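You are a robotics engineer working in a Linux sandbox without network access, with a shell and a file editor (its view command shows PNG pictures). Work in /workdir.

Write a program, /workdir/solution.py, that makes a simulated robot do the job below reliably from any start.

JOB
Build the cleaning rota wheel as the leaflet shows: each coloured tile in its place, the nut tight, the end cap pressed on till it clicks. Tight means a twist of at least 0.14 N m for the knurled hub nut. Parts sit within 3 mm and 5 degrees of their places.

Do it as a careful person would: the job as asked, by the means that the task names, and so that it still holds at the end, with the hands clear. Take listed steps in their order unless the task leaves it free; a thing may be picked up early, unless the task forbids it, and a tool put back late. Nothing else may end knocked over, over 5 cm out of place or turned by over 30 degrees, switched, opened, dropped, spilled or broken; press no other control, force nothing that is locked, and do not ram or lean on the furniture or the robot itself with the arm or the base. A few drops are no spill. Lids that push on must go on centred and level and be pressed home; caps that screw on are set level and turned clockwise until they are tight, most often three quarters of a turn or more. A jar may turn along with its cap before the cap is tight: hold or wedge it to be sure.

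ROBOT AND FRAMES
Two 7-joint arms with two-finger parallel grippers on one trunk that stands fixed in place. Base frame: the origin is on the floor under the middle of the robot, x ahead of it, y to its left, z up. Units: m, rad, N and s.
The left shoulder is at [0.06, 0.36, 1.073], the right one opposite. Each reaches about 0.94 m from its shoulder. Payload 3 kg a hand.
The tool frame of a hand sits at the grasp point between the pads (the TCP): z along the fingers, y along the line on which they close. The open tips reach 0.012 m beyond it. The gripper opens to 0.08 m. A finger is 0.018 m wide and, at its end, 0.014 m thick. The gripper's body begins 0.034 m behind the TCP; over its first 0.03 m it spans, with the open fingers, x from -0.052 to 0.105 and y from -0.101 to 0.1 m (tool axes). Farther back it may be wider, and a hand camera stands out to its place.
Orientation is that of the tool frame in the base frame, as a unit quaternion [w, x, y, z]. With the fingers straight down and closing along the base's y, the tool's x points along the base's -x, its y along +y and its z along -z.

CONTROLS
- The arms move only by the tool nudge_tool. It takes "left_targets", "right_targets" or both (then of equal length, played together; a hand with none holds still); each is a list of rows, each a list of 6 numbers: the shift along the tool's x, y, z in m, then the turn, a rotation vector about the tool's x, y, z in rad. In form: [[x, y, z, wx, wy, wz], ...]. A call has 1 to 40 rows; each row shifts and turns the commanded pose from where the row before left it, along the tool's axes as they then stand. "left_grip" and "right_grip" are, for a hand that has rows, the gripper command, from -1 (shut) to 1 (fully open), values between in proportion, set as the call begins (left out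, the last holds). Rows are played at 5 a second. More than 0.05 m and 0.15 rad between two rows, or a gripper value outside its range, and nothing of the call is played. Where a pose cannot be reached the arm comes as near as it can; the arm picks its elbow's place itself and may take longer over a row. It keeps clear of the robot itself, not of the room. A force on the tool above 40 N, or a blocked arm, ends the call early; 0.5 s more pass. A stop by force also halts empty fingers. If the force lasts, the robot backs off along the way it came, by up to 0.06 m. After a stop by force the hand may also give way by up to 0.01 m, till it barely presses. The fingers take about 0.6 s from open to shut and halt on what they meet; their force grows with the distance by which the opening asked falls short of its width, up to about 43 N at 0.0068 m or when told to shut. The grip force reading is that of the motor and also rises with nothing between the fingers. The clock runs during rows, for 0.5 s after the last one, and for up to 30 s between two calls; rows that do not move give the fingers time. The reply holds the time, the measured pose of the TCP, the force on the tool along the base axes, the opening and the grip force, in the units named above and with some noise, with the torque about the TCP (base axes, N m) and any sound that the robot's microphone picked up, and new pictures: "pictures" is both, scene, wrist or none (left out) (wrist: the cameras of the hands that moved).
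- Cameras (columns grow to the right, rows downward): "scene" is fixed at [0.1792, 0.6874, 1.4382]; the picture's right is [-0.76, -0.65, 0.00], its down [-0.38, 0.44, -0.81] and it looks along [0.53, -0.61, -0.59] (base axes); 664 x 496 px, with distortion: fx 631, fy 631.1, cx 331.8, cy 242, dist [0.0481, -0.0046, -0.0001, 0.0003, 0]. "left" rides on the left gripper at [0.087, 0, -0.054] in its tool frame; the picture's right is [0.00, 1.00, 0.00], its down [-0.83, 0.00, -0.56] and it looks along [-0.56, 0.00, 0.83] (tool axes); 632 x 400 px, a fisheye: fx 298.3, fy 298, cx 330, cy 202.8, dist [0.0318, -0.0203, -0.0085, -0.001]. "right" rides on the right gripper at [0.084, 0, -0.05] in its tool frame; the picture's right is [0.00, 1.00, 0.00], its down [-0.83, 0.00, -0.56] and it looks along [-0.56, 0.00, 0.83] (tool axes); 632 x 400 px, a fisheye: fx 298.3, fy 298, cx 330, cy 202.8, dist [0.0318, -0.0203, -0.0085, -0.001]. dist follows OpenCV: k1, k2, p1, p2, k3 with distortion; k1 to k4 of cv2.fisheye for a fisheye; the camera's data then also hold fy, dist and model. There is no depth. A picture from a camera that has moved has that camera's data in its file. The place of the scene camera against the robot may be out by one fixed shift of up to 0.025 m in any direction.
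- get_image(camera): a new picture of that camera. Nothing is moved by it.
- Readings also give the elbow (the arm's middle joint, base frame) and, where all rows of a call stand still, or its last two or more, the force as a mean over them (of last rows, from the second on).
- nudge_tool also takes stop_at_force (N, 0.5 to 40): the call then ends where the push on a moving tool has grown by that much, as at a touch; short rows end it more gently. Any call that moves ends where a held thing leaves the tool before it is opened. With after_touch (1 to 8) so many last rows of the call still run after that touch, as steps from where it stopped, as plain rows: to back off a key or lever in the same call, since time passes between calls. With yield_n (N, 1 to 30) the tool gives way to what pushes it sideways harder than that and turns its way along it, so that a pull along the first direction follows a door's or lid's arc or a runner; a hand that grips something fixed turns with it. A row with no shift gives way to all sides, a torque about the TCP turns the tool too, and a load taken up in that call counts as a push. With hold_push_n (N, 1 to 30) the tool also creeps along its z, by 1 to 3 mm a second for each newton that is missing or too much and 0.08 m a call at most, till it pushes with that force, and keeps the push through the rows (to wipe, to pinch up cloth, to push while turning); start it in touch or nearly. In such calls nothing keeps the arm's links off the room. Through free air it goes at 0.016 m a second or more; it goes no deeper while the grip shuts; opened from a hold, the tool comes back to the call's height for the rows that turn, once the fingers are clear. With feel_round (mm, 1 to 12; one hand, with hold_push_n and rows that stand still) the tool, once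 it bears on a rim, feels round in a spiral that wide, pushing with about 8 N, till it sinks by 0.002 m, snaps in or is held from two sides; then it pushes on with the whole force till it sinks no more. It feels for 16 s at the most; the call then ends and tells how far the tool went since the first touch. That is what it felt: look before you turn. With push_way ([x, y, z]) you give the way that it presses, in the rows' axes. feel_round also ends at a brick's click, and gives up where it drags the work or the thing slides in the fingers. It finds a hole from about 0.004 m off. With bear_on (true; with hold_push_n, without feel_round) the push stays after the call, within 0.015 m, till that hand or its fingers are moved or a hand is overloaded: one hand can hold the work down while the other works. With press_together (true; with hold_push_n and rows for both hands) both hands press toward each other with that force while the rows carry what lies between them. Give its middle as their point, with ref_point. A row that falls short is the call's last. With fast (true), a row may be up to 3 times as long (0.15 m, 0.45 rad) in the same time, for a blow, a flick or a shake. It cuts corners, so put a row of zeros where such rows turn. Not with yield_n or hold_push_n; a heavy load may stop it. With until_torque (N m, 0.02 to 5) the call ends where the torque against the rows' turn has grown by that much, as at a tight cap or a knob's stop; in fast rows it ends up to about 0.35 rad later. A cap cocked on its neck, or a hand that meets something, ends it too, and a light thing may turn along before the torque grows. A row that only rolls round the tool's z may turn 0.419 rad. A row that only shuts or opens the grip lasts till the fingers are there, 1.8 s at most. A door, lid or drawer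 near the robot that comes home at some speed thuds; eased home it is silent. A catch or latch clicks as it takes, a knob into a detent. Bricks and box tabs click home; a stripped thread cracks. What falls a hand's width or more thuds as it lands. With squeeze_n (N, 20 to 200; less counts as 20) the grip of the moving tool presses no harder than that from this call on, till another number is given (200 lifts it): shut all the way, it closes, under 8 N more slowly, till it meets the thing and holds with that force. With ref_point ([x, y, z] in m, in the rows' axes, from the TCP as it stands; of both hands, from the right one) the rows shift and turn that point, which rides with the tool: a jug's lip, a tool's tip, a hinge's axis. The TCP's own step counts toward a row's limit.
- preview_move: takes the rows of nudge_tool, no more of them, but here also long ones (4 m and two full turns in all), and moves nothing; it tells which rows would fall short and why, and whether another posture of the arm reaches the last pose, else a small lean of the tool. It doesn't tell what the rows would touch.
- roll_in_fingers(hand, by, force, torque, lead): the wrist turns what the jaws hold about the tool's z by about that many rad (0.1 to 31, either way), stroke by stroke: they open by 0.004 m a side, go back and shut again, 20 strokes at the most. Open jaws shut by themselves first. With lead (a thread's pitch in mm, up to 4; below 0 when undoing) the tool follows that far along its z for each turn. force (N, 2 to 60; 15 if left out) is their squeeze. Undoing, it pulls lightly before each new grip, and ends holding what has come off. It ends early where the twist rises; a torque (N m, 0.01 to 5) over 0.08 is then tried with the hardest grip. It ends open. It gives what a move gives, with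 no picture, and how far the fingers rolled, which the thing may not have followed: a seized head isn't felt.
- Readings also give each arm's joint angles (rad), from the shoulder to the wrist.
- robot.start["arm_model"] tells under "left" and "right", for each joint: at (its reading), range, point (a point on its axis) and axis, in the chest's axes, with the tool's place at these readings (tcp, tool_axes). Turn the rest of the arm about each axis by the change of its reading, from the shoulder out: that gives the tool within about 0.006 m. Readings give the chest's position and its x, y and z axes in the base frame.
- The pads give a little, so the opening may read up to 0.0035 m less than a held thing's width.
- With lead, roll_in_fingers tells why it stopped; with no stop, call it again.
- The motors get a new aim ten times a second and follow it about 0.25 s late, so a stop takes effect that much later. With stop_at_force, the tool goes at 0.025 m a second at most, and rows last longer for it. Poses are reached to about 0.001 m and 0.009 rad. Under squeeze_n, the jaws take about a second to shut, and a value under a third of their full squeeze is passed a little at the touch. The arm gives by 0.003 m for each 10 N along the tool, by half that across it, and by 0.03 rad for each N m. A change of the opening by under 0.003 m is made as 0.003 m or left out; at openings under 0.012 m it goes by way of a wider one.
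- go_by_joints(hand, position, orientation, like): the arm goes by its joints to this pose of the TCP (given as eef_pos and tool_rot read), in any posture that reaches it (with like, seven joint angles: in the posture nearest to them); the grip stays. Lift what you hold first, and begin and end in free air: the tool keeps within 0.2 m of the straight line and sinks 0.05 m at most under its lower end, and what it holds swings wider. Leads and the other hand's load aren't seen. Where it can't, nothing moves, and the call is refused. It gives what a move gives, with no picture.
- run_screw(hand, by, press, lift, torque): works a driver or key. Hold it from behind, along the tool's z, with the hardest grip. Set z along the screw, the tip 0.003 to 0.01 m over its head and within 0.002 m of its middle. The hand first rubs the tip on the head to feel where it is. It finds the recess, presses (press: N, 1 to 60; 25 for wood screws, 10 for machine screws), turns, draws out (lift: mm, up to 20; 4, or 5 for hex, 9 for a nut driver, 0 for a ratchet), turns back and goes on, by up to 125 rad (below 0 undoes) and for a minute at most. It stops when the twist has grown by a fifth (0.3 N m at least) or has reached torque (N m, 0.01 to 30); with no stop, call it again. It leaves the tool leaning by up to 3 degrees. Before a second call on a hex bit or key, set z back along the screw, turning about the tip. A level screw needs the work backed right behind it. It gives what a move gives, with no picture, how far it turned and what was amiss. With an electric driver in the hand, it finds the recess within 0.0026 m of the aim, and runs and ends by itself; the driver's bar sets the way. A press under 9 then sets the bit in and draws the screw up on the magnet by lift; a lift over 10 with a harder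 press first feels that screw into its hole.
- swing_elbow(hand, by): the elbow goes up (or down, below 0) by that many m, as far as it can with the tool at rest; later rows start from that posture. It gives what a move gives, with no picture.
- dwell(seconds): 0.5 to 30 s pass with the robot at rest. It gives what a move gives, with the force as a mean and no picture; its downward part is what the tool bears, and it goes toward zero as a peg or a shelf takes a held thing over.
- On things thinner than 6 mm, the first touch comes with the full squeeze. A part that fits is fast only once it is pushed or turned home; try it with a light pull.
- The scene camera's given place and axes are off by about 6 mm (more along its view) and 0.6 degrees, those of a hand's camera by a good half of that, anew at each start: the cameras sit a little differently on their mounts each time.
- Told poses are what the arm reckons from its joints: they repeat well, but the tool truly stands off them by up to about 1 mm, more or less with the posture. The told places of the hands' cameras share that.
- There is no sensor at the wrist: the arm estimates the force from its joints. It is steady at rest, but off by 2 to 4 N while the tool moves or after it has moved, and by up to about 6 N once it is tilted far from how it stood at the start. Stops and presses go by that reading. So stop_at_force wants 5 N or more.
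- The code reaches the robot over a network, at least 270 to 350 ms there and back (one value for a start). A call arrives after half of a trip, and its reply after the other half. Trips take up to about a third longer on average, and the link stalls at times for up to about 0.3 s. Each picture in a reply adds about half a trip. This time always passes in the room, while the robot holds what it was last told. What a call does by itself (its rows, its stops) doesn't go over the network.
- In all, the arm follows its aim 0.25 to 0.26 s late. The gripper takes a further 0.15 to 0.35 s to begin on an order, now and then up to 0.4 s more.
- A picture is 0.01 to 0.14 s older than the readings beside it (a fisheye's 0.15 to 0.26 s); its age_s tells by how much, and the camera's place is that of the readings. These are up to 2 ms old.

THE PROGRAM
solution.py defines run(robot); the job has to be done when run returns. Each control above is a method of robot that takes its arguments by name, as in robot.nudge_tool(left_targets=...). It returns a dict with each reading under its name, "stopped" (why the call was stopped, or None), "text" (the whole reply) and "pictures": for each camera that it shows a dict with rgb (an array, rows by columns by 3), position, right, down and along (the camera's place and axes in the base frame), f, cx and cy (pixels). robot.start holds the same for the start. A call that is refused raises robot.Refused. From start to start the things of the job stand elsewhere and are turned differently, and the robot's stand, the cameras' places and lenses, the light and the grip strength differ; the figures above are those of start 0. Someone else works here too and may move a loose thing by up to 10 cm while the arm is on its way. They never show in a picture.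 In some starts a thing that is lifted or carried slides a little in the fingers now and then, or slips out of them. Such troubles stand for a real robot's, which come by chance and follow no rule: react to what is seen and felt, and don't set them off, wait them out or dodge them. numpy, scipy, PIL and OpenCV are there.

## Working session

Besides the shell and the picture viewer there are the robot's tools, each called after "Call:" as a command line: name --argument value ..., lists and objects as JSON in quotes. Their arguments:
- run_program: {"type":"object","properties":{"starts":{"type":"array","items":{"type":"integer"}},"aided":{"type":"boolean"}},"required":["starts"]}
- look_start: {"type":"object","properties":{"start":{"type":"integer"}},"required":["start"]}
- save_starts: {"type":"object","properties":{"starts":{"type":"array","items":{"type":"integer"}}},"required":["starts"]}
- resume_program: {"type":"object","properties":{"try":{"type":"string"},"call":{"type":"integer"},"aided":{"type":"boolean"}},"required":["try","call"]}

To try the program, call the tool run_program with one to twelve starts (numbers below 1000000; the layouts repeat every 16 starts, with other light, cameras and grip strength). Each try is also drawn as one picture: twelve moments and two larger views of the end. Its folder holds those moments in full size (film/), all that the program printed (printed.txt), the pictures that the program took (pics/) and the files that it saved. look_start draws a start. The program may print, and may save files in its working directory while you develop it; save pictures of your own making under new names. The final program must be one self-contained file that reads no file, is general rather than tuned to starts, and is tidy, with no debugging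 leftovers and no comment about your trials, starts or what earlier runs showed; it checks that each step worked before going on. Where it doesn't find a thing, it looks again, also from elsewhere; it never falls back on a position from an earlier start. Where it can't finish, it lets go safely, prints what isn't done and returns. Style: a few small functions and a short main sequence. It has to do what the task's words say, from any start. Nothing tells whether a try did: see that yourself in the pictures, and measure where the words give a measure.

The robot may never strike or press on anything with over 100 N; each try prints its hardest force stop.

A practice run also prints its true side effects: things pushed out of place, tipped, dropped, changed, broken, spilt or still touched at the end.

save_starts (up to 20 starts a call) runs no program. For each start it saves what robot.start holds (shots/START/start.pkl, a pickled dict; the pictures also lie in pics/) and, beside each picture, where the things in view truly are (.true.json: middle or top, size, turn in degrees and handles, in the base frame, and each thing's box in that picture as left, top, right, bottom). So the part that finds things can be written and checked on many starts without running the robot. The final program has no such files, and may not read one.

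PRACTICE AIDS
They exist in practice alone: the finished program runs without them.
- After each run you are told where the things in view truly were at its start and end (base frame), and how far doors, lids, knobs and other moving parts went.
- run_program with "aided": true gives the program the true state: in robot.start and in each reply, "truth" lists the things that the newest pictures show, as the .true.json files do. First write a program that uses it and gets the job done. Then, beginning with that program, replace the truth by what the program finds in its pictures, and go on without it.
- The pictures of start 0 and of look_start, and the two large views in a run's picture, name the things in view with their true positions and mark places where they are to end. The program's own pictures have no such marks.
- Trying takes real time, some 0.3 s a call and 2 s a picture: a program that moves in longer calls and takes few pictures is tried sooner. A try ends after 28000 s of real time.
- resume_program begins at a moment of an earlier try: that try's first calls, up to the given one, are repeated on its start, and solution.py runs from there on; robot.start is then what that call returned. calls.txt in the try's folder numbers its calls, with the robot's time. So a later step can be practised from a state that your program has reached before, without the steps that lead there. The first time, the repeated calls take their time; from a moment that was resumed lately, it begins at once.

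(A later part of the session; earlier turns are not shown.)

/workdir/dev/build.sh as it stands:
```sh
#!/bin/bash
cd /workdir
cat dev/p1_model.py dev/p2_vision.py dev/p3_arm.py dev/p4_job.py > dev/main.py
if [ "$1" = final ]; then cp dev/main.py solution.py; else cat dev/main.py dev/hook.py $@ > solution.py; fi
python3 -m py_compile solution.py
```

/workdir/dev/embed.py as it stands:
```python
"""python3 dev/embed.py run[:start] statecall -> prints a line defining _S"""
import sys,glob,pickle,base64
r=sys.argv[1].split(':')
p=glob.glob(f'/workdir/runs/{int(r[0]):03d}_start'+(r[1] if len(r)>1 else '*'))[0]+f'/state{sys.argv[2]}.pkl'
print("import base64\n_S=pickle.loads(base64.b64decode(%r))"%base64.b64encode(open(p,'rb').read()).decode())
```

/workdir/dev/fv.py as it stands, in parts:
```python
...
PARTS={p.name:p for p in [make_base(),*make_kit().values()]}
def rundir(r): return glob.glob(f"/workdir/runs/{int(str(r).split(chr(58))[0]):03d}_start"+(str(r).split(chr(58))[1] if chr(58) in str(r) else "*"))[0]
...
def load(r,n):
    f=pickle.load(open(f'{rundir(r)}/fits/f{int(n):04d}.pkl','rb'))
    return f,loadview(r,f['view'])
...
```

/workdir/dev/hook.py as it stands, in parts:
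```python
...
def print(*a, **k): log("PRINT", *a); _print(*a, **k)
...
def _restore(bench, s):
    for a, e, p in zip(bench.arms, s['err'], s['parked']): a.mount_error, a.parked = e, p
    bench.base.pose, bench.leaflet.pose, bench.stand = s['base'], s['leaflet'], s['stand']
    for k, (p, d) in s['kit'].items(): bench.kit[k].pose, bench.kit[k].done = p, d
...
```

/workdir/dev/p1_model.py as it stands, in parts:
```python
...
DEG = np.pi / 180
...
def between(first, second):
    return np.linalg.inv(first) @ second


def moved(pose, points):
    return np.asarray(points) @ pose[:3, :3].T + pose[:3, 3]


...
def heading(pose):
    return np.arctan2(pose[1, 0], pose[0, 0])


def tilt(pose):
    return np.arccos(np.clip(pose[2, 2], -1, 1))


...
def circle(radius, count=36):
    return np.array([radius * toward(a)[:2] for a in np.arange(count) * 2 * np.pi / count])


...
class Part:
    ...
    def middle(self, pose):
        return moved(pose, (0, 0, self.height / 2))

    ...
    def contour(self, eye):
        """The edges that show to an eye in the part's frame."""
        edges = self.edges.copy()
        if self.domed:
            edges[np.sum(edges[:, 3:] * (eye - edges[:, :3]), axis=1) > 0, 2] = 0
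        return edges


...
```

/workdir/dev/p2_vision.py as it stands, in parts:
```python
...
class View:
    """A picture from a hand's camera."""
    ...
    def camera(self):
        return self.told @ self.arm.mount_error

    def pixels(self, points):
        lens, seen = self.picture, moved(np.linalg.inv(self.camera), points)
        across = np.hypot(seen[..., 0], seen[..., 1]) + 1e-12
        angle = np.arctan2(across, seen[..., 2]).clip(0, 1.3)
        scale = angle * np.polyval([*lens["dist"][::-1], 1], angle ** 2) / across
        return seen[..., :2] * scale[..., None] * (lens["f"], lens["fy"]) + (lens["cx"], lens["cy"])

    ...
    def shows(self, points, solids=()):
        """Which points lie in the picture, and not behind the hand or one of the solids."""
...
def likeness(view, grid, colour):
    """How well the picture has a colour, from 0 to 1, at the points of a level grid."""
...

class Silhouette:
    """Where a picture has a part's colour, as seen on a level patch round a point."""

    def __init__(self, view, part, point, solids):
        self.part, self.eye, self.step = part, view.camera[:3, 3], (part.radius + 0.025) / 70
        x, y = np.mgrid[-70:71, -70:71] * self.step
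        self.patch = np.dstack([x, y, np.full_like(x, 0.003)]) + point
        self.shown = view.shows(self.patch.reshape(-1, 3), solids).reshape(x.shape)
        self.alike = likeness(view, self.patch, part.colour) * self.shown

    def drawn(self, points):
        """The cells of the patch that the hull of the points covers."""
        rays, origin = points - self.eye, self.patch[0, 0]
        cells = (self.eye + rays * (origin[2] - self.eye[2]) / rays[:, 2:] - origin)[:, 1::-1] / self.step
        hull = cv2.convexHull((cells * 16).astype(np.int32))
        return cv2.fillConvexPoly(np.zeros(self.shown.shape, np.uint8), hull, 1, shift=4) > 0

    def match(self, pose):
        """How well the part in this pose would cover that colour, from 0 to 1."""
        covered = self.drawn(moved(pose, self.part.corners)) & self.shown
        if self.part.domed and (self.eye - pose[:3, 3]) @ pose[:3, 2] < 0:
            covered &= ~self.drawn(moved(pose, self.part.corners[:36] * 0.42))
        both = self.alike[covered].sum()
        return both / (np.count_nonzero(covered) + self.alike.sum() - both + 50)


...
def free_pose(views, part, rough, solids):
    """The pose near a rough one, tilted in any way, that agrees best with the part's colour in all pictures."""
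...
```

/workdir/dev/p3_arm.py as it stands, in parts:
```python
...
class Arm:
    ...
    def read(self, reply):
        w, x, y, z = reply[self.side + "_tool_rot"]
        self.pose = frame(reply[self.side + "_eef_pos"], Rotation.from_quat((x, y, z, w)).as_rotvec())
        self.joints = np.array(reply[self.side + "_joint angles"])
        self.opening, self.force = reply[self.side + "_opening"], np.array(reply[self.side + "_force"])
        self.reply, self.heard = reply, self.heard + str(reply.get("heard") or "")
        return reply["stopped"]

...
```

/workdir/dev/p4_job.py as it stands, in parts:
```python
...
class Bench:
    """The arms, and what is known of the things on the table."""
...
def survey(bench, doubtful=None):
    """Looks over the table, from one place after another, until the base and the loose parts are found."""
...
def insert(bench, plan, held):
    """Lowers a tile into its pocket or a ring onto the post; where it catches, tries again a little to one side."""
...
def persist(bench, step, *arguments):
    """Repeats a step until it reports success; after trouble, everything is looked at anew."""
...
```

```bash
cd /workdir; dev/build.sh; (OMP_NUM_THREADS=1 python3 dev/t_plan.py 0 1 2 3 4 5 6 7 > /tmp/p1.txt 2>&1 &) ; OMP_NUM_THREADS=1 python3 dev/t_plan.py 8 9 10 11 12 13 14 15 > /tmp/p2.txt 2>&1; sleep 20; cat /tmp/p1.txt /tmp/p2.txt
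```

```text
0:  | blue: r -90>29 l25 o16 h40 c1.1 | yellow: l 62>180 l15 o16 h40 c3.0 @[0.75 0.42] l -0>-31 l30 o16 h40 c0.5 | red: l -89>-91 l30 o11 h40 c2.7
   purple: r -102>-180 l15 o16 h40 c2.9 @[ 0.67 -0.3 ] r -0>29 l25 o16 h40 c0.6 | green: l 89>-31 l25 o16 h40 c1.2 | orange: r -90>-210 l15 o16 h40 c2.8 @[ 0.59 -0.18] r 150>89 l30 o16 h40 c0.3
   spacer: r 67>68 l35 o16 h40 c1.4 | wheel: l -53>-61 l40 o16 h40 c0.7 | disc: r 79>74 l40 o16 h40 c0.4
   collar: l -63>-63 l40 o16 h40 c0.6 | nut: r 62>68 l40 o16 h40 c0.5 | cap: r 65>67 l40 o16 h40 c0.5 11s
1:  | blue: r -102>24 l30 o16 h40 c0.8 | yellow: l 88>180 l15 o16 h40 c2.9 @[0.75 0.46] l -0>-36 l25 o16 h40 c0.6 | red: l -93>-96 l30 o11 h40 c2.7
   purple: r -71>-180 l15 o16 h40 c2.8 @[ 0.67 -0.18] r 0>24 l30 o16 h40 c0.3 | green: l 91>-36 l25 o16 h40 c1.3 | orange: r 105>240 l15 o16 h40 c2.9 @[ 0.75 -0.18] r 60>84 l30 o16 h40 c0.3
   spacer: r 22>35 l35 o16 h40 c1.4 | wheel: l -42>-66 l40 o16 h40 c0.9 | disc: r 72>84 l40 o16 h40 c0.3
   collar: l -30>-42 l30 o16 h40 c3.5 @[ 0.62 -0.14] r 78>70 l40 o16 h40 c0.5 | nut: r 63>70 l40 o16 h40 c0.5 | cap: r -64>-2 l40 o16 h40 c0.7 15s
2:  | blue: r -91>24 l30 o11 h40 c3.2 | yellow: l 68>180 l15 o16 h40 c3.0 @[0.75 0.46] l -0>-36 l25 o16 h40 c0.6 | red: l -80>-96 l30 o16 h40 c0.2
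   purple: r -83>-180 l15 o16 h40 c2.6 @[ 0.75 -0.34] r 0>24 l30 o16 h40 c0.2 | green: l 96>-36 l25 o16 h40 c1.3 | orange: r -86>-210 l15 o16 h40 c2.8 @[ 0.67 -0.18] r 150>84 l30 o16 h40 c0.3
   spacer: r 23>33 l35 o16 h40 c1.6 | wheel: l -15>-6 l35 o16 h40 c1.5 | disc: r 68>69 l40 o16 h40 c0.5
   collar: l -56>-62 l40 o16 h40 c0.6 | nut: r 67>68 l40 o16 h40 c0.5 | cap: r 76>67 l40 o16 h40 c0.5 11s
3:  | blue: r -88>34 l30 o16 h40 c0.8 | yellow: l 83>180 l15 o16 h40 c2.6 @[0.75 0.42] l -0>-26 l30 o16 h40 c0.2 | red: l -83>-86 l30 o16 h40 c0.2
   purple: r -97>-180 l15 o16 h40 c2.7 @[ 0.67 -0.18] r 0>34 l30 o16 h40 c0.4 | green: l 85>-26 l25 o16 h40 c1.1 | orange: r -95>-210 l15 o16 h40 c2.7 @[ 0.59 -0.18] r 150>94 l30 o16 h40 c0.3
   spacer: r 16>-1 l40 o16 h121 c4.1 | wheel: l -49>-41 l40 o16 h40 c1.3 | disc: r 77>79 l40 o16 h40 c0.4
   collar: l -7>-62 l40 o16 h40 c1.6 | nut: r -45>-1 l40 o16 h40 c0.7 | cap: r 77>67 l40 o16 h40 c0.5 12s
4:  | blue: r -95>32 l30 o16 h40 c1.2 | yellow: l 93>180 l15 o16 h40 c2.5 @[0.75 0.46] l -0>-28 l30 o16 h40 c0.1 | red: l -87>-88 l30 o16 h40 c0.2
   purple: r -75>-210 l15 o16 h40 c3.2 @[ 0.59 -0.18] r -30>32 l30 o16 h40 c0.7 | green: l 109>-28 l30 o16 h40 c1.0 | orange: r 86>270 l15 o16 h40 c4.2 @[ 0.67 -0.18] r 90>92 l30 o16 h40 c0.2
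   spacer: r 66>69 l40 o16 h40 c0.5 | wheel: l -1>2 l40 o16 h121 c7.0 | disc: r 67>77 l40 o16 h40 c0.4
   collar: l -67>-62 l40 o16 h40 c0.6 | nut: r 74>69 l40 o16 h40 c0.5 | cap: r 77>66 l40 o16 h40 c0.4 10s
5:  | blue: r -88>34 l30 o16 h40 c1.3 | yellow: l 108>180 l15 o16 h40 c2.4 @[0.75 0.42] l -0>-26 l30 o16 h40 c0.1 | red: l -94>-86 l30 o16 h40 c0.2
   purple: l -90>-120 l15 o16 h40 c3.1 @[0.75 0.42] l 60>34 l30 o16 h40 c0.3 | green: l 94>-26 l30 o16 h40 c0.9 | orange: r -96>-210 l15 o16 h40 c2.7 @[ 0.59 -0.18] r 150>94 l30 o16 h40 c0.3
   spacer: r 62>69 l40 o16 h40 c0.5 | wheel: l -8>-11 l35 o16 h40 c1.6 | disc: r 79>79 l40 o16 h40 c0.3
   collar: l -2>-62 l40 o16 h40 c1.6 | nut: r 62>69 l40 o16 h40 c0.5 | cap: r 72>65 l40 o16 h40 c0.4 8s
6:  | blue: r -98>30 l30 o11 h40 c2.5 | yellow: l 88>180 l15 o16 h40 c2.5 @[0.71 0.46] l -0>-30 l30 o16 h40 c0.2 | red: l -86>-90 l30 o16 h40 c0.1
   purple: l -108>-120 l15 o16 h40 c2.4 @[0.71 0.46] l 60>30 l30 o16 h40 c0.3 | green: l 82>-30 l30 o16 h40 c0.9 | orange: r -84>-210 l15 o16 h40 c2.8 @[ 0.71 -0.18] r 150>90 l30 o16 h40 c0.3
   spacer: r 53>69 l40 o16 h40 c1.4 | wheel: l 2>0 l40 o16 h121 c6.0 | disc: r 68>90 l40 o16 h40 c0.3
   collar: l -67>-62 l40 o16 h40 c0.6 | nut: r -49>-1 l40 o16 h40 c0.7 | cap: r 97>65 l40 o16 h40 c0.4 9s
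7:  | blue: r -77>38 l30 o16 h40 c0.9 | yellow: l 125>180 l15 o16 h40 c2.4 @[0.75 0.46] l -0>-22 l30 o16 h40 c0.2 | red: l -69>-82 l30 o16 h40 c0.3
   purple: r -98>-150 l15 o16 h40 c3.0 @[ 0.63 -0.18] r 30>38 l25 o16 h40 c0.7 | green: l 90>-22 l25 o16 h40 c1.0 | orange: r -89>-210 l15 o16 h40 c2.8 @[ 0.71 -0.18] r 150>98 l30 o16 h40 c0.3
   spacer: r 68>68 l35 o16 h40 c1.4 | wheel: l 14>14 l30 o16 h40 c3.2 @[0.6  0.26] l -166>-127 l40 o16 h40 c0.3 | disc: r 75>83 l40 o16 h40 c0.4
   collar: l -63>-62 l40 o16 h40 c0.6 | nut: r 57>68 l40 o16 h40 c0.6 | cap: r 71>66 l40 o16 h40 c0.4 10s
8:  | blue: r -89>22 l30 o11 h40 c4.2 | yellow: l 85>180 l15 o16 h40 c2.9 @[0.67 0.46] l -0>-38 l30 o16 h40 c0.5 | red: l -97>-98 l30 o16 h40 c0.1
   purple: r -80>-210 l15 o16 h40 c3.1 @[ 0.59 -0.18] r -30>22 l30 o16 h40 c0.6 | green: l 88>-38 l30 o16 h40 c1.1 | orange: r -93>-210 l15 o16 h40 c2.8 @[ 0.59 -0.18] r 150>82 l30 o16 h40 c0.4
   spacer: r 51>69 l40 o16 h40 c0.8 | wheel: l -75>-83 l40 o16 h40 c0.3 | disc: r 84>67 l40 o16 h40 c0.6
   collar: l -58>-62 l40 o16 h40 c0.6 | nut: r -42>-1 l40 o16 h40 c0.7 | cap: r 69>65 l40 o16 h40 c0.4 10s
9:  | blue: r -88>35 l30 o16 h40 c1.2 | yellow: l 97>180 l15 o16 h40 c2.8 @[0.75 0.46] l -0>-25 l30 o16 h40 c0.5 | red: l -101>-85 l30 o16 h40 c0.3
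   purple: r 88>90 l30 o16 h70 c4.9 @[0.59 0.26] l 90>35 l30 o16 h40 c0.4 | green: l 103>-25 l25 o16 h40 c1.2 | orange: r -105>-210 l15 o16 h40 c2.7 @[ 0.67 -0.18] r 150>95 l30 o16 h40 c0.3
   spacer: r 55>69 l40 o16 h40 c0.7 | wheel: l 2>-25 l35 o16 h40 c3.4 | disc: r 70>65 l40 o16 h40 c0.6
   collar: l -65>-62 l40 o16 h40 c0.6 | nut: r -48>-1 l40 o16 h40 c0.7 | cap: r -64>-2 l40 o16 h40 c0.7 9s
10:  | blue: r -90>19 l30 o16 h40 c0.6 | yellow: l 89>180 l15 o16 h40 c2.6 @[0.75 0.46] l -0>-41 l30 o16 h40 c0.3 | red: l -86>-101 l30 o16 h40 c0.2
   purple: r -90>-210 l15 o16 h40 c3.1 @[ 0.59 -0.18] r -30>19 l30 o16 h40 c0.6 | green: l 105>-41 l30 o16 h40 c1.2 | orange: r -98>-240 l15 o16 h40 c2.9 @[ 0.75 -0.18] r 120>79 l30 o16 h40 c0.3
   spacer: r 57>69 l35 o16 h40 c1.0 | wheel: l -48>-71 l40 o16 h40 c1.5 | disc: r 70>64 l40 o16 h40 c0.6
   collar: l -63>-62 l40 o16 h40 c0.6 | nut: r 64>69 l40 o16 h40 c0.5 | cap: r 71>65 l40 o16 h40 c0.5 7s
11:  | blue: r -76>20 l30 o16 h40 c0.6 | yellow: l 80>180 l15 o16 h40 c2.7 @[0.75 0.46] l -0>-40 l30 o16 h40 c0.2 | red: l -86>-100 l30 o16 h40 c0.2
   purple: r -94>-180 l15 o16 h40 c2.9 @[ 0.67 -0.34] r 0>20 l25 o16 h40 c0.5 | green: l 99>-40 l25 o16 h40 c1.4 | orange: r -93>-240 l15 o16 h40 c3.6 @[ 0.67 -0.18] r 120>80 l30 o16 h40 c0.3
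   spacer: r 63>69 l40 o16 h40 c0.5 | wheel: l -50>-40 l40 o16 h40 c1.3 | disc: r 43>65 l40 o16 h40 c1.1
   collar: l -63>-62 l40 o16 h40 c0.6 | nut: r 57>69 l40 o16 h40 c0.6 | cap: r 83>66 l40 o16 h40 c0.5 8s
12:  | blue: r -102>30 l30 o16 h40 c0.8 | yellow: l 86>180 l15 o16 h40 c2.5 @[0.71 0.42] l -0>-30 l30 o16 h40 c0.2 | red: l -86>-90 l30 o16 h40 c0.2
   purple: r -88>-180 l15 o16 h40 c2.7 @[ 0.67 -0.18] r 0>30 l30 o16 h40 c0.3 | green: l 101>-30 l30 o16 h40 c1.0 | orange: r -93>-210 l15 o16 h40 c2.8 @[ 0.67 -0.18] r 150>90 l30 o16 h40 c0.3
   spacer: r 61>69 l40 o16 h40 c0.7 | wheel: l -51>-60 l40 o16 h40 c0.7 | disc: r 81>105 l40 o16 h40 c0.3
   collar: l -44>-62 l40 o16 h40 c1.3 | nut: r 59>69 l40 o16 h40 c0.5 | cap: r -69>-5 l40 o16 h40 c0.6 8s
13:  | blue: r -89>30 l30 o16 h40 c0.8 | yellow: l 87>180 l15 o16 h40 c2.9 @[0.75 0.46] l -0>-30 l25 o16 h40 c0.5 | red: l -96>-90 l30 o16 h40 c0.2
   purple: r -107>-180 l15 o16 h40 c2.6 @[ 0.67 -0.18] r 0>30 l30 o16 h40 c0.3 | green: l 89>-30 l25 o16 h40 c1.2 | orange: r -87>-210 l15 o16 h40 c2.8 @[ 0.67 -0.18] r 150>90 l30 o16 h40 c0.3
   spacer: r 58>70 l40 o16 h40 c2.0 | wheel: l 2>-15 l35 o16 h40 c2.7 | disc: r 73>90 l40 o16 h40 c0.3
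   collar: l -59>-61 l40 o16 h40 c0.6 | nut: r 72>70 l40 o16 h40 c0.5 | cap: r 80>68 l40 o16 h40 c0.5 8s
14:  | blue: r -94>32 l30 o16 h40 c1.0 | yellow: l 76>180 l15 o16 h40 c3.0 @[0.75 0.42] l -0>-28 l25 o16 h40 c0.5 | red: l -86>-88 l30 o16 h40 c0.2
   purple: r -64>-180 l15 o16 h40 c2.8 @[ 0.67 -0.18] r 0>32 l30 o16 h40 c0.4 | green: l 107>-28 l25 o16 h40 c1.3 | orange: r -90>-210 l-0 o11 h40 c7.3 @[ 0.59 -0.18] r 150>92 l30 o16 h40 c0.3
   spacer: r 54>70 l40 o16 h40 c0.7 | wheel: l -59>-58 l40 o16 h40 c0.7 | disc: r 74>77 l40 o16 h40 c0.4
   collar: l -13>-61 l40 o16 h40 c1.5 | nut: r 69>70 l40 o16 h40 c0.5 | cap: r 71>69 l40 o16 h40 c0.4 8s
15:  | blue: r -96>23 l30 o16 h40 c0.7 | yellow: l 73>180 l15 o16 h40 c2.7 @[0.75 0.46] l -0>-37 l30 o16 h40 c0.2 | red: l -99>-97 l30 o16 h40 c0.2
   purple: r -105>-210 l15 o16 h40 c3.0 @[ 0.59 -0.18] r -30>23 l30 o16 h40 c0.6 | green: l 89>-37 l25 o16 h40 c1.3 | orange: r -96>-210 l15 o16 h40 c3.4 @[ 0.67 -0.18] r 150>83 l30 o16 h40 c0.3
   spacer: r 68>69 l40 o16 h40 c0.5 | wheel: l 2>-7 l40 o16 h40 c2.3 | disc: r 6>6 l30 o16 h40 c2.5 @[ 0.64 -0.14] r 156>113 l40 o16 h40 c0.3
   collar: l -60>-62 l40 o16 h40 c0.6 | nut: r 50>69 l40 o16 h40 c0.6 | cap: r -53>-4 l40 o16 h40 c0.6 11s
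```

```bash
cd /workdir; python3 dev/embed.py 16:6 47 > /tmp/s.py; cat > /tmp/x.py <<'EOF'
def _run(robot):
    bench = Bench(robot); _restore(bench, _S)
    for a in bench.arms: a.parked = False
    bench.handled = bench.kit['blue']
    survey(bench, bench.handled)
    persist(bench, mount, bench.kit['blue'])
EOF
dev/build.sh /tmp/s.py /tmp/x.py; sed -n 50,60p runs/016_start6/calls.txt | cut -c1-200
```

```text
50 115.0 s nudge_tool
51 116.0 s nudge_tool
52 117.4 s nudge_tool
53 119.3 s nudge_tool
54 121.3 s nudge_tool
55 127.5 s nudge_tool
56 129.1 s nudge_tool
57 130.5 s nudge_tool
58 132.2 s nudge_tool
59 136.9 s go_by_joints
60 140.4 s go_by_joints
```

Call:
resume_program --try "016_start6" --call 57 --aided true

```text
start 6: the program ran to its end; ended at 415 s after 114 calls; force stops 0; side effects: none; picture: runs/017_start6/film.png
truly, at the start (base frame, m): rota base middle [0.766, 0.052, 0.79], turned -90.0 degrees; red chore tile middle [0.764, 0.265, 0.748], turned -86.0 degrees; yellow chore tile middle [0.595, 0.328, 0.748], turned -92.0 degrees; blue chore tile middle [0.686, -0.194, 0.748], turned -98.0 degrees; orange chore tile middle [0.761, -0.194, 0.748], turned -84.0 degrees; green chore tile middle [0.682, 0.329, 0.748], turned -98.0 degrees; purple chore tile middle [0.573, -0.093, 0.748], turned -108.0 degrees; spacer bush middle [0.881, -0.123, 0.749], turned -112.0 degrees; room number wheel middle [0.939, 0.269, 0.749], turned -88.0 degrees; week disc middle [0.844, -0.23, 0.746], turned -112.0 degrees; brass collar middle [0.84, 0.227, 0.745], turned -82.0 degrees; knurled hub nut middle [0.724, -0.334, 0.748], turned -64.0 degrees; end cap middle [0.603, -0.186, 0.748], turned -83.0 degrees
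truly, at the end (base frame, m): rota base middle [0.766, 0.052, 0.79], turned -90.0 degrees; red chore tile middle [0.764, 0.265, 0.748], turned -86.0 degrees; yellow chore tile middle [0.595, 0.328, 0.748], turned -92.0 degrees; blue chore tile middle [0.819, -0.019, 0.762], turned 30.0 degrees; orange chore tile middle [0.761, -0.194, 0.748], turned -84.0 degrees; green chore tile middle [0.682, 0.329, 0.748], turned -98.0 degrees; purple chore tile middle [0.573, -0.093, 0.748], turned -108.0 degrees; spacer bush middle [0.881, -0.123, 0.749], turned -112.0 degrees; room number wheel middle [0.939, 0.269, 0.749], turned -88.0 degrees; week disc middle [0.844, -0.23, 0.746], turned -112.0 degrees; brass collar middle [0.84, 0.227, 0.745], turned -82.0 degrees; knurled hub nut middle [0.724, -0.334, 0.748], turned -64.0 degrees; end cap middle [0.603, -0.186, 0.748], turned -83.0 degrees; leaflet middle [1.061, -0.07, 0.873], turned -83.0 degrees
the fingers missed the blue tile; looking again
```

```bash
cd /workdir; cut -c1-260 runs/017_start6/log.txt | grep -v "fit#" | head -120
```

```text
[0] > survey blue tile
[1]   . nudge r 4  t=132.2 [0.7387, -0.0668, 0.9303] F [0.8, 1.3, -0.8] op 0.0529  
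[2]   . go_by r 0  t=136.9 [0.4, -0.3596, 1.04] F [0.7, 1.3, 1.9] op 0.0529 ('q', [0.024, -0.628, -0.023, 2.749, -0.016, 1.019, 0.016]) 
[3]   . go_by l 0  t=140.3 [0.7037, 0.0401, 1.0086] F [1.5, 0.4, 1.3] op 0.0799 ('q', [0.428, 0.394, 0.038, 1.864, -0.721, 0.421, -2.082]) 
[5]   . go_by l 0  t=157.5 [0.4201, 0.5205, 1.0398] F [-1.2, 0.2, 0.5] op 0.0799 ('q', [-0.374, -0.436, -0.045, 2.604, -0.021, 0.97, -0.403]) 
[6]   . go_by r 0  t=161.9 [0.7033, -0.2001, 1.0075] F [-1.0, 2.7, 0.4] op 0.0529 ('q', [0.428, 0.248, -0.218, 2.143, -0.445, 0.18, -2.496]) 
[8]   . go_by r 0  t=172.0 [0.3994, -0.3603, 1.0393] F [1.1, 0.3, 2.7] op 0.0529 ('q', [0.024, -0.627, -0.026, 2.747, -0.016, 1.023, 0.016]) 
[9]   . go_by l 0  t=176.1 [0.7032, 0.2804, 1.008] F [1.8, 1.2, 1.4] op 0.0799 ('q', [0.122, 0.206, -0.033, 2.213, -0.361, 0.122, -2.707]) 
[10] > examine blue tile
[11]   . go_by l 0  t=184.1 [0.4196, 0.52, 1.0398] F [0.3, 0.1, -0.3] op 0.0799 ('q', [-0.353, -0.433, -0.063, 2.601, -0.033, 0.977, -0.389]) 
[12]   . go_by r 0  t=186.9 [0.6624, -0.0916, 0.9294] F [0.6, 0.4, 1.1] op 0.0529 ('q', [0.326, 0.489, 0.105, 1.763, -0.063, 0.894, 0.459]) 
[13]   . nudge r 1  t=188.0 [0.661, -0.092, 0.9167] F [0.5, 2.0, 1.8] op 0.0529  
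[15]   . nudge r 1  t=190.2 [0.6609, -0.0921, 0.9296] F [-0.3, 0.6, 1.1] op 0.0529  
[16]   . go_by r 0  t=193.1 [0.7243, -0.0287, 0.9303] F [0.4, 1.7, 1.8] op 0.0529 ('q', [0.784, 0.815, -0.464, 1.29, 0.367, 1.122, 1.859]) 
[17]   . nudge r 1  t=194.1 [0.7238, -0.0299, 0.9164] F [1.4, -0.4, 1.3] op 0.0529  
[19]   . nudge r 1  t=196.3 [0.724, -0.03, 0.9293] F [1.0, 1.6, 1.0] op 0.0529  
[20]   . go_by r 0  t=198.4 [0.7245, -0.125, 0.9294] F [3.4, 1.9, -2.8] op 0.0529 ('q', [0.152, 0.588, 0.115, 1.66, 0.606, 0.857, 1.419]) 
[21]   . nudge r 2  t=199.6 [0.7243, -0.1252, 0.8815] F [2.0, 2.0, -1.9] op 0.0529  
[23]   . nudge r 2  t=202.0 [0.7234, -0.1246, 0.9297] F [2.1, 2.1, -0.1] op 0.0529  
[24]   . go_by r 0  t=208.8 [0.6728, -0.1125, 0.9297] F [-0.1, 2.8, -0.4] op 0.0529 ('q', [0.4, 0.422, -0.096, 2.201, -0.428, -0.195, -2.751]) 
[25]   . nudge r 3  t=210.3 [0.6724, -0.113, 0.874] F [-0.1, 3.0, 1.1] op 0.0529  
[27]   . nudge r 3  t=212.9 [0.673, -0.1136, 0.9304] F [-0.6, 1.6, 0.1] op 0.0529  
[28]   . go_by r 0  t=215.9 [0.7244, -0.1536, 0.9299] F [1.4, -0.2, 0.2] op 0.0529 ('q', [0.23, 0.597, 0.086, 1.585, -0.058, 0.965, -1.236]) 
[29]   . nudge r 1  t=217.0 [0.7243, -0.1554, 0.9168] F [0.0, 1.9, 1.6] op 0.0529  
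[30] > free_pose blue tile
[30] < free_pose middle [723.04 -94.84 762.96] tilt 24 toward -80 h -62 TRUE [([0.725, -0.094, 0.758], 14, 25.0)] match 0.82 views 5 cpu 2.3
[30] < examine middle [723.04 -94.84 762.96] tilt 24 toward -80 h -62 TRUE [([0.725, -0.094, 0.758], 14, 25.0)] cpu 2.7
[30] < survey {'blue': [722.0, -92.0], 'yellow': [593.0, 329.0], 'red': [763.0, 265.0], 'purple': [567.0, -94.0], 'green': [682.0, 330.0], 'orange': [756.0, -196.0], 'spacer': [878.0, -126.0], 'wheel': [939.0, 268.0], 'disc': [840.0, -233.0], 'collar': [840.0,
[30] > mount blue tile
[30] > plan_aside blue tile
[30] < plan_aside right take [ 0.74 -0.09  0.78] aim -149->-150 lean 7->15 roll -23 back 0.022 open 0.060 lift 0.04 seating False goal [ 0.59 -0.3 ] cost 1.5 q [ 0.27  0.92  0.02  1.01  0.34  1.44 -0.32] cpu 1.0
[31]   . nudge r 1  t=222.7 [0.7238, -0.1548, 0.9297] F [0.7, 0.6, 0.6] op 0.0529  
[32]   . go_by r 0  t=225.0 [0.744, -0.0912, 0.9306] F [2.5, -0.6, -0.2] op 0.0529 ('q', [0.269, 0.923, 0.026, 1.004, 0.332, 1.447, -0.311]) 
[33]   . nudge r 5  t=226.8 [0.7431, -0.0899, 0.8277] F [2.8, -0.3, -0.6] op 0.0529  
[34]   . nudge r 1 {'right_grip': 0.505} t=228.0 [0.743, -0.09, 0.8273] F [2.7, -0.3, -1.2] op 0.0599  
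[35]   . nudge r 2  t=229.2 [0.7437, -0.0907, 0.7991] F [1.3, 0.3, 0.1] op 0.0599  
[36]   . nudge r 5 {'stop_at_force': 9} t=231.0 [0.744, -0.0911, 0.7782] F [2.3, 0.0, 0.2] op 0.0599  
[37]   . nudge r 1 {'right_grip': -1.0} t=232.7 [0.7451, -0.0926, 0.7816] F [1.0, -3.3, 7.4] op 0.0  
[37] > put_back
[38]   . nudge r 1 {'right_grip': 0.33} t=234.8 [0.7454, -0.0925, 0.7816] F [2.9, 1.2, 0.9] op 0.0533  
[39]   . nudge r 2  t=236.1 [0.744, -0.0908, 0.8228] F [2.4, 0.6, 0.0] op 0.0533  
[39] < put_back <class 'NoneType'> cpu 0.0
[39] PRINT the fingers missed the blue tile; looking again
[39] > survey blue tile
[40]   . nudge r 5  t=238.0 [0.745, -0.0912, 0.9304] F [3.2, 0.6, 0.2] op 0.0533  
[41]   . go_by r 0  t=241.8 [0.3996, -0.3597, 1.0397] F [1.1, 0.1, 0.5] op 0.0533 ('q', [0.014, -0.627, -0.014, 2.747, -0.009, 1.023, 0.005]) 
[42]   . go_by l 0  t=245.2 [0.7032, 0.0399, 1.0083] F [-0.1, 1.3, 1.0] op 0.0799 ('q', [0.417, 0.394, 0.051, 1.862, -0.737, 0.424, -2.072]) 
[44]   . go_by l 0  t=262.8 [0.4196, 0.5199, 1.0396] F [-0.2, 1.0, 1.0] op 0.0799 ('q', [-0.368, -0.436, -0.049, 2.604, -0.026, 0.972, -0.396]) 
[45]   . go_by r 0  t=267.2 [0.7037, -0.1999, 1.0082] F [-0.4, 2.6, 2.8] op 0.0533 ('q', [0.433, 0.248, -0.223, 2.142, -0.456, 0.18, -2.482]) 
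[47]   . go_by r 0  t=277.3 [0.4003, -0.3599, 1.0395] F [0.2, 1.6, 0.9] op 0.0533 ('q', [0.012, -0.627, -0.01, 2.749, -0.01, 1.018, 0.009]) 
[48]   . go_by l 0  t=281.4 [0.7035, 0.2795, 1.0082] F [1.0, -0.8, 0.8] op 0.0799 ('q', [0.148, 0.206, -0.058, 2.211, -0.358, 0.126, -2.704]) 
[50]   . go_by l 0  t=289.0 [0.5731, 0.3802, 1.0076] F [1.3, 0.9, 0.6] op 0.0799 ('q', [0.185, -0.143, -0.234, 2.683, -0.012, -0.017, -3.187]) 
[51] > examine blue tile
[52]   . go_by l 0  t=296.5 [0.4205, 0.5203, 1.0397] F [-0.1, 0.8, -0.9] op 0.0799 ('q', [-0.408, -0.433, -0.007, 2.601, -0.01, 0.972, -0.408]) 
[53]   . go_by r 0  t=299.3 [0.6444, -0.0859, 0.9293] F [1.1, -0.4, 1.6] op 0.0533 ('q', [0.346, 0.452, 0.103, 1.824, -0.061, 0.873, 0.476]) 
[54]   . nudge r 1  t=300.3 [0.645, -0.088, 0.9172] F [0.5, -0.2, 1.0] op 0.0533  
[56]   . nudge r 1  t=302.6 [0.6447, -0.088, 0.9296] F [2.4, -2.0, 0.1] op 0.0533  
[57]   . go_by r 0  t=305.4 [0.707, -0.0244, 0.9296] F [1.4, 1.4, 1.4] op 0.0533 ('q', [0.829, 0.764, -0.478, 1.388, 0.37, 1.075, 1.864]) 
[58]   . nudge r 1  t=306.4 [0.7068, -0.0249, 0.9174] F [0.1, 0.2, 2.0] op 0.0533  
[60]   . nudge r 1  t=308.7 [0.7067, -0.0245, 0.9299] F [0.9, 1.6, 1.3] op 0.0533  
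[61]   . go_by r 0  t=310.8 [0.7068, -0.1199, 0.9299] F [3.9, 2.0, -2.5] op 0.0533 ('q', [0.173, 0.541, 0.108, 1.737, 0.627, 0.824, 1.408]) 
[62]   . nudge r 2  t=312.0 [0.7068, -0.1193, 0.8803] F [1.0, -0.3, 0.5] op 0.0533  
[64]   . nudge r 2  t=314.5 [0.7067, -0.1205, 0.9292] F [2.2, 0.4, -0.4] op 0.0533  
[65]   . go_by r 0  t=321.4 [0.6561, -0.1087, 0.9303] F [-0.5, 3.1, -0.1] op 0.0533 ('q', [0.45, 0.389, -0.117, 2.258, -0.337, -0.209, -2.822]) 
[66]   . nudge r 3  t=322.8 [0.6554, -0.1081, 0.8729] F [-0.1, 2.0, 1.7] op 0.0533  
[68]   . nudge r 3  t=325.4 [0.6558, -0.1087, 0.9298] F [-0.3, 0.9, -2.1] op 0.0533  
[69]   . go_by r 0  t=328.6 [0.707, -0.1497, 0.9302] F [1.7, 0.1, 1.3] op 0.0533 ('q', [0.25, 0.55, 0.077, 1.658, -0.049, 0.937, -1.229]) 
[70]   . nudge r 1  t=329.6 [0.7073, -0.1493, 0.916] F [-0.6, -0.1, 0.0] op 0.0533  
[71] > free_pose blue tile
[71] < free_pose middle [711.7  -86.42 763.76] tilt 24 toward -78 h -62 TRUE [([0.714, -0.086, 0.76], 17, 26.0)] match 0.81 views 5 cpu 2.8
[71] < examine middle [711.7  -86.42 763.76] tilt 24 toward -78 h -62 TRUE [([0.714, -0.086, 0.76], 17, 26.0)] cpu 3.3
[71] < survey {'blue': [711.0, -83.0], 'yellow': [593.0, 330.0], 'red': [763.0, 265.0], 'purple': [567.0, -94.0], 'green': [682.0, 330.0], 'orange': [756.0, -196.0], 'spacer': [878.0, -126.0], 'wheel': [939.0, 268.0], 'disc': [840.0, -233.0], 'collar': [840.0,
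[71] > mount blue tile
[71] > plan_aside blue tile
[71] < plan_aside right take [ 0.71 -0.09  0.78] aim -148->-150 lean 8->15 roll -24 back 0.000 open 0.060 lift 0.04 seating False goal [ 0.59 -0.3 ] cost 0.2 q [ 0.28  0.8   0.02  1.24  0.36  1.36 -0.35] cpu 0.6
[72]   . nudge r 1  t=335.4 [0.7073, -0.1485, 0.93] F [0.8, 1.0, 1.4] op 0.0533  
[73]   . go_by r 0  t=337.6 [0.7127, -0.0918, 0.9302] F [2.7, -0.3, -0.9] op 0.0533 ('q', [0.279, 0.792, 0.023, 1.236, 0.358, 1.367, -0.344]) 
[74]   . nudge r 5  t=339.4 [0.7131, -0.0916, 0.8263] F [3.1, 1.0, 0.7] op 0.0533  
[75]   . nudge r 1 {'right_grip': 0.505} t=341.1 [0.713, -0.0918, 0.8258] F [2.3, 0.3, 0.5] op 0.0599  
[76]   . nudge r 2  t=342.4 [0.7133, -0.0916, 0.7979] F [4.2, 0.3, -0.1] op 0.0599  
[77]   . nudge r 5 {'stop_at_force': 9} t=344.2 [0.7124, -0.0913, 0.7758] F [1.5, 0.0, -1.1] op 0.0599  
[78]   . nudge r 1 {'right_grip': -1.0} t=346.2 [0.7124, -0.0914, 0.776] F [1.5, 0.1, -1.3] op 0.0429  
[79]   . nudge r 15  t=350.1 [0.5919, -0.3007, 0.7906] F [-0.1, -0.2, -0.4] op 0.0429  
[80]   . nudge r 6 {'stop_at_force': 7} t=352.3 [0.5919, -0.2997, 0.7668] F [0.3, 1.4, 0.0] op 0.0429  stopped in row 6 (right hand): the force on the tool changed by as much as was asked; the commanded pose now lies on the row's line, as far along as the tool
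[81]   . nudge r 1 {'right_grip': 0.33} t=353.8 [0.592, -0.2996, 0.7676] F [0.1, 1.6, 1.4] op 0.0529  
[82]   . nudge r 2  t=355.0 [0.5914, -0.2998, 0.8116] F [1.8, 0.7, 0.3] op 0.0529  
[83] < mount checkpoint 83 cpu 0.6
[83] > mount blue tile
[83] > best_plan blue tile
[83] < best_plan right take [ 0.59 -0.3   0.76] aim -149->-240 lean 15->15 roll 0 back 0.000 open 0.060 lift 0.04 seating False goal [ 0.59 -0.3 ] cost 3.1 q [-0.07  0.31  0.22  2.06 -0.19  1.03 -0.27] cpu 1.3
[84]   . nudge r 5  t=359.3 [0.5912, -0.2998, 0.9304] F [0.5, 0.3, 1.2] op 0.0529  
[85]   . go_by r 0  t=361.1 [0.5938, -0.2977, 0.9298] F [0.1, -0.4, 0.9] op 0.0529 ('q', [-0.033, 0.281, 0.185, 2.047, -0.166, 1.07, -0.29]) 
[86]   . nudge r 5  t=362.9 [0.5938, -0.2982, 0.812] F [0.0, 0.5, 1.4] op 0.0529  
[87]   . nudge r 1 {'right_grip': 0.505} t=364.4 [0.5938, -0.2984, 0.8118] F [0.4, 0.8, 1.6] op 0.0599  
[89]   . nudge r 2  t=366.8 [0.5934, -0.2979, 0.7834] F [0.3, 0.1, 0.3] op 0.0599  
[90]   . nudge r 5 {'stop_at_force': 9} t=368.6 [0.5934, -0.2977, 0.762] F [0.9, 1.5, 2.1] op 0.0599  
[91]   . nudge r 1 {'right_grip': -1.0} t=370.7 [0.5935, -0.2979, 0.7618] F [1.0, 1.1, 3.2] op 0.0429  
[92]   . nudge r 21  t=375.8 [0.5913, -0.3004, 0.7913] F [1.3, -0.6, -0.6] op 0.0429  
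[93]   . nudge r 6 {'stop_at_force': 7} t=377.9 [0.5926, -0.3003, 0.7622] F [1.1, 2.6, -0.2] op 0.0429  
[94]   . nudge r 1 {'right_grip': 0.33} t=379.3 [0.5925, -0.3003, 0.762] F [1.0, 2.6, 0.1] op 0.0533  
[95]   . nudge r 2  t=380.5 [0.5918, -0.3002, 0.8058] F [1.0, -0.4, -1.7] op 0.0533  
[96] < mount checkpoint 96 cpu 1.4
[96] > mount blue tile
[96] > best_plan blue tile
[96] < best_plan right take [ 0.58 -0.29  0.76] aim -60->30 lean 30->30 roll -0 back 0.016 open 0.060 lift 0.04 seating True goal [ 0.82 -0.02] cost 0.8 q [ 0.69  0.19 -0.47  2.35 -0.78  0.61 -1.21] cpu 0.1
[97]   . nudge r 5  t=383.7 [0.5928, -0.2998, 0.9296] F [2.4, 0.0, -1.1] op 0.0533  
[98]   . go_by r 0  t=387.6 [0.5845, -0.2861, 0.9299] F [-2.0, 2.5, 4.6] op 0.0533 ('q', [0.641, 0.145, -0.412, 2.342, -0.777, 0.661, -1.236]) 
[99]   . nudge r 5  t=389.5 [0.5842, -0.2856, 0.8127] F [-2.7, 0.8, 3.2] op 0.0533  
[100]   . nudge r 1 {'right_grip': 0.505} t=390.9 [0.584, -0.2855, 0.8126] F [-1.9, 0.9, 3.0] op 0.0599  
[102]   . nudge r 2  t=393.3 [0.5836, -0.2859, 0.7855] F [-1.8, 1.8, 3.7] op 0.0599  
[103]   . nudge r 5 {'stop_at_force': 9} t=395.2 [0.5839, -0.2858, 0.762] F [-1.7, 1.2, 2.3] op 0.0599  
[104]   . nudge r 1 {'right_grip': -1.0} t=397.2 [0.5839, -0.286, 0.7621] F [-0.5, 1.7, 1.9] op 0.0429  
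[105]   . nudge r 25  t=403.1 [0.8019, -0.0273, 0.805] F [0.9, 1.8, 0.8] op 0.0429  
[105] > insert
[107]   . nudge r 3 {'stop_at_force': 10} t=406.0 [0.8048, -0.0273, 0.7851] F [0.7, 1.8, -0.8] op 0.0429  
[108]   . nudge r 1 {'stop_at_force': 10} t=407.0 [0.8046, -0.0271, 0.7851] F [0.7, 1.7, -0.9] op 0.0429  
[109]   . nudge r 1 {'stop_at_force': 10} t=408.1 [0.805, -0.0282, 0.7855] F [0.7, 1.4, -1.7] op 0.0429  
[110]   . nudge r 1 {'stop_at_force': 10} t=409.1 [0.8043, -0.0275, 0.7855] F [1.4, 0.9, -1.5] op 0.0429  
[111]   . nudge r 5 {'stop_at_force': 6} t=411.0 [0.8047, -0.0283, 0.7768] F [-1.4, 2.4, 2.4] op 0.0429  
[111] < insert <class 'numpy.ndarray'> cpu 0.1
```

```bash
cd /workdir; grep "fit#" runs/017_start6/log.txt | grep "^\[30\]" | cut -c1-200; cat > dev/t_free.py <<'EOF'
"""python3 dev/t_free.py RUN:START free0030 : redo free_pose and draw"""
import sys; sys.path.insert(0,'/workdir/dev')
from fv import *
def loadfree(r,name):
    d=pickle.load(open(f'{rundir(r)}/{name}.pkl','rb'))
    views=[View(v['picture'],types.SimpleNamespace(pose=v['tool'],opening=v['opening'],mount_error=v['err'])) for v in d['views']]
    return d,views,PARTS[d['name']]
def crop(view,part,poses,S=3,R=70):
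    c=view.pixels(part.middle(poses[0])[None])[0].astype(int)
    im=cv2.resize(view.rgb.clip(0,255).astype(np.uint8),None,fx=S,fy=S,interpolation=cv2.INTER_CUBIC)
    for pose,col in zip(poses,[(0,255,255),(255,0,255),(0,255,0)]):
        e=part.contour(between(pose,view.camera)[:3,3])
        for p in view.pixels(moved(pose,e[:,:3])): cv2.circle(im,(int(round((p[0]+.5)*S-.5)),int(round((p[1]+.5)*S-.5))),1,col,-1)
    im=cv2.copyMakeBorder(im,R*S*2,R*S*2,R*S*2,R*S*2,cv2.BORDER_CONSTANT)
    return im[(c[1]+R)*S:(c[1]+3*R)*S,(c[0]+R)*S:(c[0]+3*R)*S]
def pp(part,p): return f"middle {part.middle(p)*1e3} tilt {tilt(p)/DEG:.0f} toward {np.arctan2(p[1,2],p[0,2])/DEG:.0f} h {heading(p)/DEG:.0f}"
if __name__=='__main__':
    d,views,part=loadfree(sys.argv[1],sys.argv[2])
    w={"hub nut":"nut"}.get(part.name,part.name.split()[0])
    print([(t['centre'],t['tilt'],t['yaw']) for t in d['truth'] or [] if w in t['name']])
    t=time.time(); pose,m=free_pose(views,part,d['rough'],d['solids']); print('rough',pp(part,d['rough'])); print(pp(part,pose),m,time.time()-t)
    R=70 if part.radius>0.03 else 35; S=3 if part.radius>0.03 else 6
    ims=[crop(v,part,[d['rough'],pose],S,R) for v in views]
    sil=[Silhouette(v,part,part.middle(d['rough']),d['solids']) for v in views]
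    row2=[cv2.resize(np.dstack([s.alike*255,s.drawn(moved(pose,part.corners))*200,~s.shown*120]).astype(np.uint8),(420,420),interpolation=cv2.INTER_NEAREST) for s in sil]
    cv2.imwrite('/tmp/v.png',np.vstack([np.hstack(ims),np.hstack(row2)])[...,::-1])
EOF
python3 dev/t_free.py 17:6 free0030
```

```text
[30]   fit#30 blue tile share=0.81 at [719.18 -91.88 756.98] h=-67.6 tilt=1.5 change [-4.38 -2.12  2.02] r[-1.26  0.83 -4.3 ]
[30]   fit#31 blue tile share=0.99 at [724.19 -90.68 752.22] h=-64.1 tilt=14.1 change [-3.2   2.89 -2.74] r[ 5.37 13.06 -1.44]
[30]   fit#32 blue tile share=0.76 at [725.3  -92.81 751.3 ] h=-64.0 tilt=9.0 change [-0.8   2.93 -3.66] r[ 8.96  0.94 -0.82]
[30]   fit#33 blue tile share=0.78 at [724.99 -93.95 750.28] h=-65.5 tilt=1.0 change [ 0.08  2.14 -4.67] r[-0.67  0.7  -2.16]
[30]   fit#34 blue tile share=0.90 at [724.96 -94.89 753.89] h=-62.3 tilt=7.2 change [ 0.91  1.69 -1.07] r[1.55 7.04 0.88]
[30]   fit#35 blue tile share=0.81 at [720.17 -91.99 755.72] h=-67.5 tilt=1.2 change [-1.69 -3.72 15.52] r[-1.08  0.48 -4.2 ]
[30]   fit#36 blue tile share=0.48 at [725.83 -86.15 752.  ] h=-64.0 tilt=3.0 change [-4.36  3.96 11.8 ] r[ 2.91 -0.56 -0.65]
[30]   fit#37 blue tile share=0.75 at [725.33 -92.85 750.93] h=-64.1 tilt=8.7 change [ 1.41  0.5  10.73] r[ 8.64  0.77 -0.89]
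[30]   fit#38 blue tile share=0.78 at [725.19 -93.9  749.53] h=-65.5 tilt=0.9 change [ 2.29 -0.09  9.34] r[-0.59  0.61 -2.15]
[30]   fit#39 blue tile share=0.92 at [724.94 -93.59 752.37] h=-62.7 tilt=8.3 change [ 1.89 -0.18 12.17] r[2.72 7.77 0.39]
[([0.725, -0.094, 0.758], 14, 25.0)]
rough middle [724.25 -91.82 748.19] tilt 0 toward -58 h -63
middle [723.07 -94.8  762.01] tilt 22 toward -83 h -62 0.8161146056712075 2.7417774200439453
```

View /tmp/v.png

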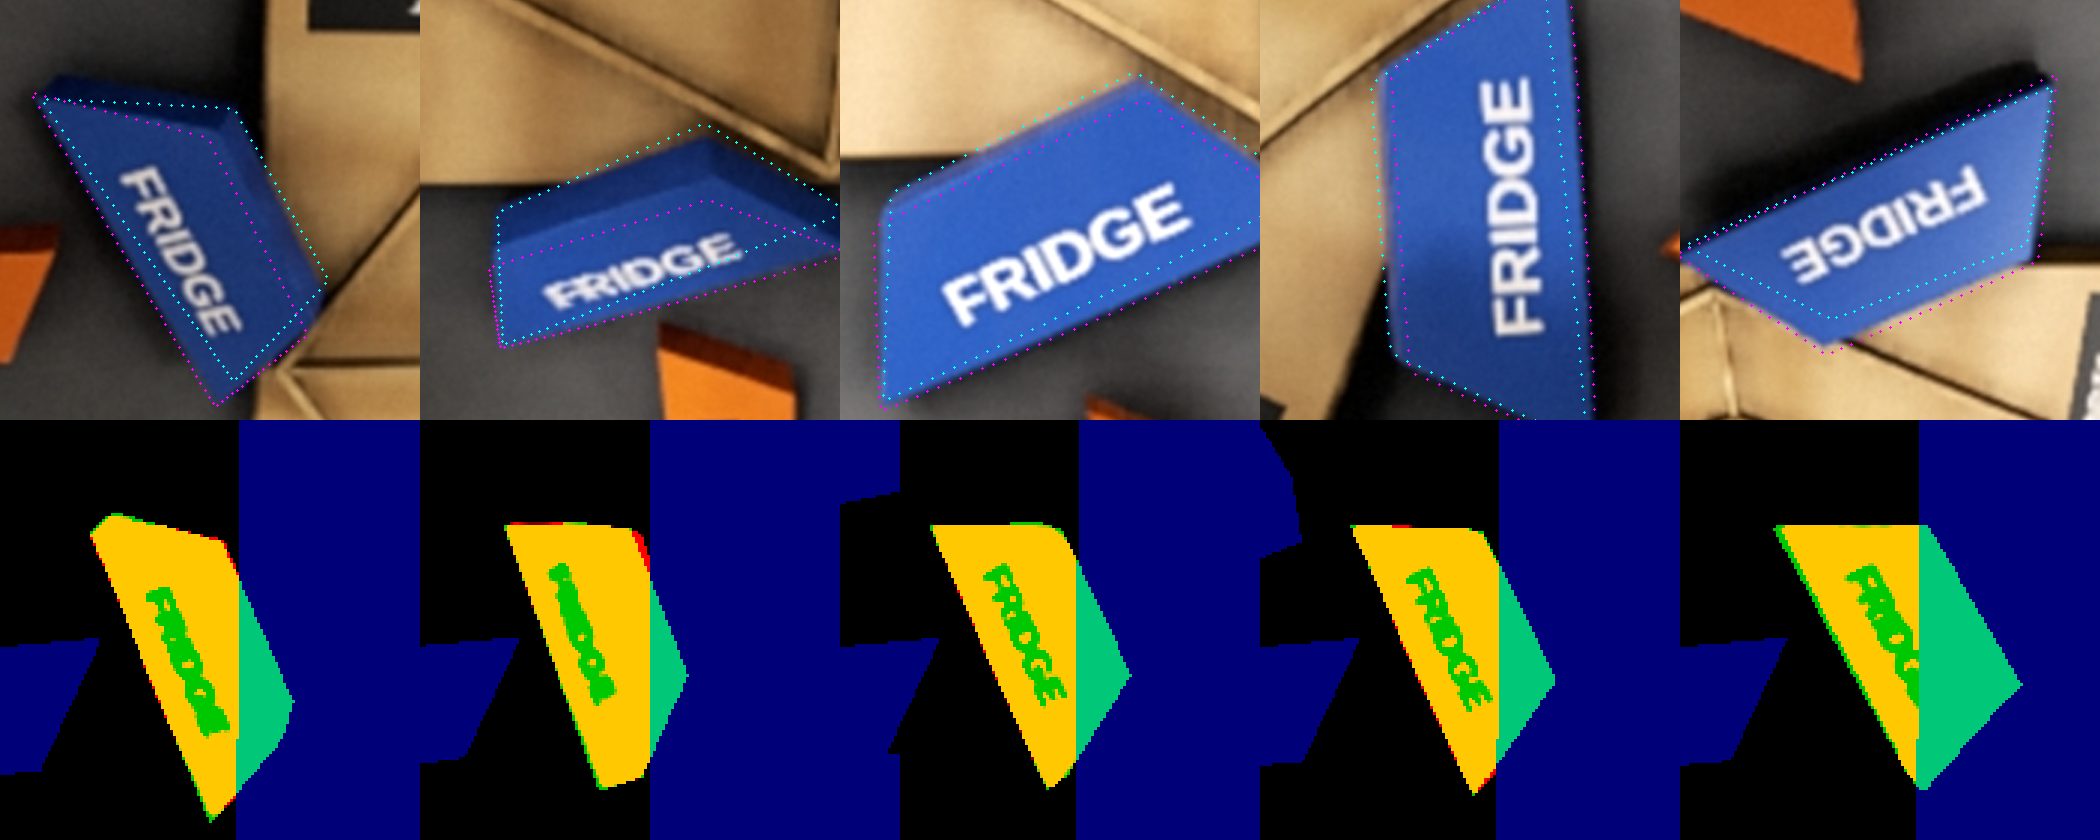

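```bash
cd /workdir; python3 - <<'EOF'
import re
p='dev/p2_vision.py'; s=open(p).read()
old=s[s.index('class Silhouette:'):s.index('    def drawn(self, points):')]
new='''class Silhouette:
    """Where a picture has a part's colour, as seen on a level patch just above the part."""

    def __init__(self, view, part, middle, solids):
        self.part, self.eye, self.step = part, view.camera[:3, 3], (part.radius + 0.025) / 70
        sight = self.eye - middle
        x, y = np.mgrid[-70:71, -70:71] * self.step
        self.patch = np.dstack([x, y, 0 * x]) + middle + sight / sight[2] * (part.height / 2 + 0.008)
        self.shown = view.shows(self.patch.reshape(-1, 3), solids).reshape(x.shape)
        self.alike = likeness(view, self.patch, part.colour) * self.shown

'''
s=s.replace(old,new); open(p,'w').write(s)
EOF
dev/build.sh; python3 dev/t_free.py 17:6 free0071;  python3 dev/t_free.py 17:6 free0030
```

```text
[([0.714, -0.086, 0.76], 17, 26.0)]
rough middle [706.97 -86.9  747.95] tilt 0 toward -76 h -64
middle [711.99 -86.92 760.44] tilt 20 toward -85 h -62 0.8311676455624714 2.642944574356079
[([0.725, -0.094, 0.758], 14, 25.0)]
rough middle [724.25 -91.82 748.19] tilt 0 toward -58 h -63
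middle [723.63 -94.95 759.14] tilt 17 toward -84 h -63 0.8276872354772948 2.4270975589752197
```

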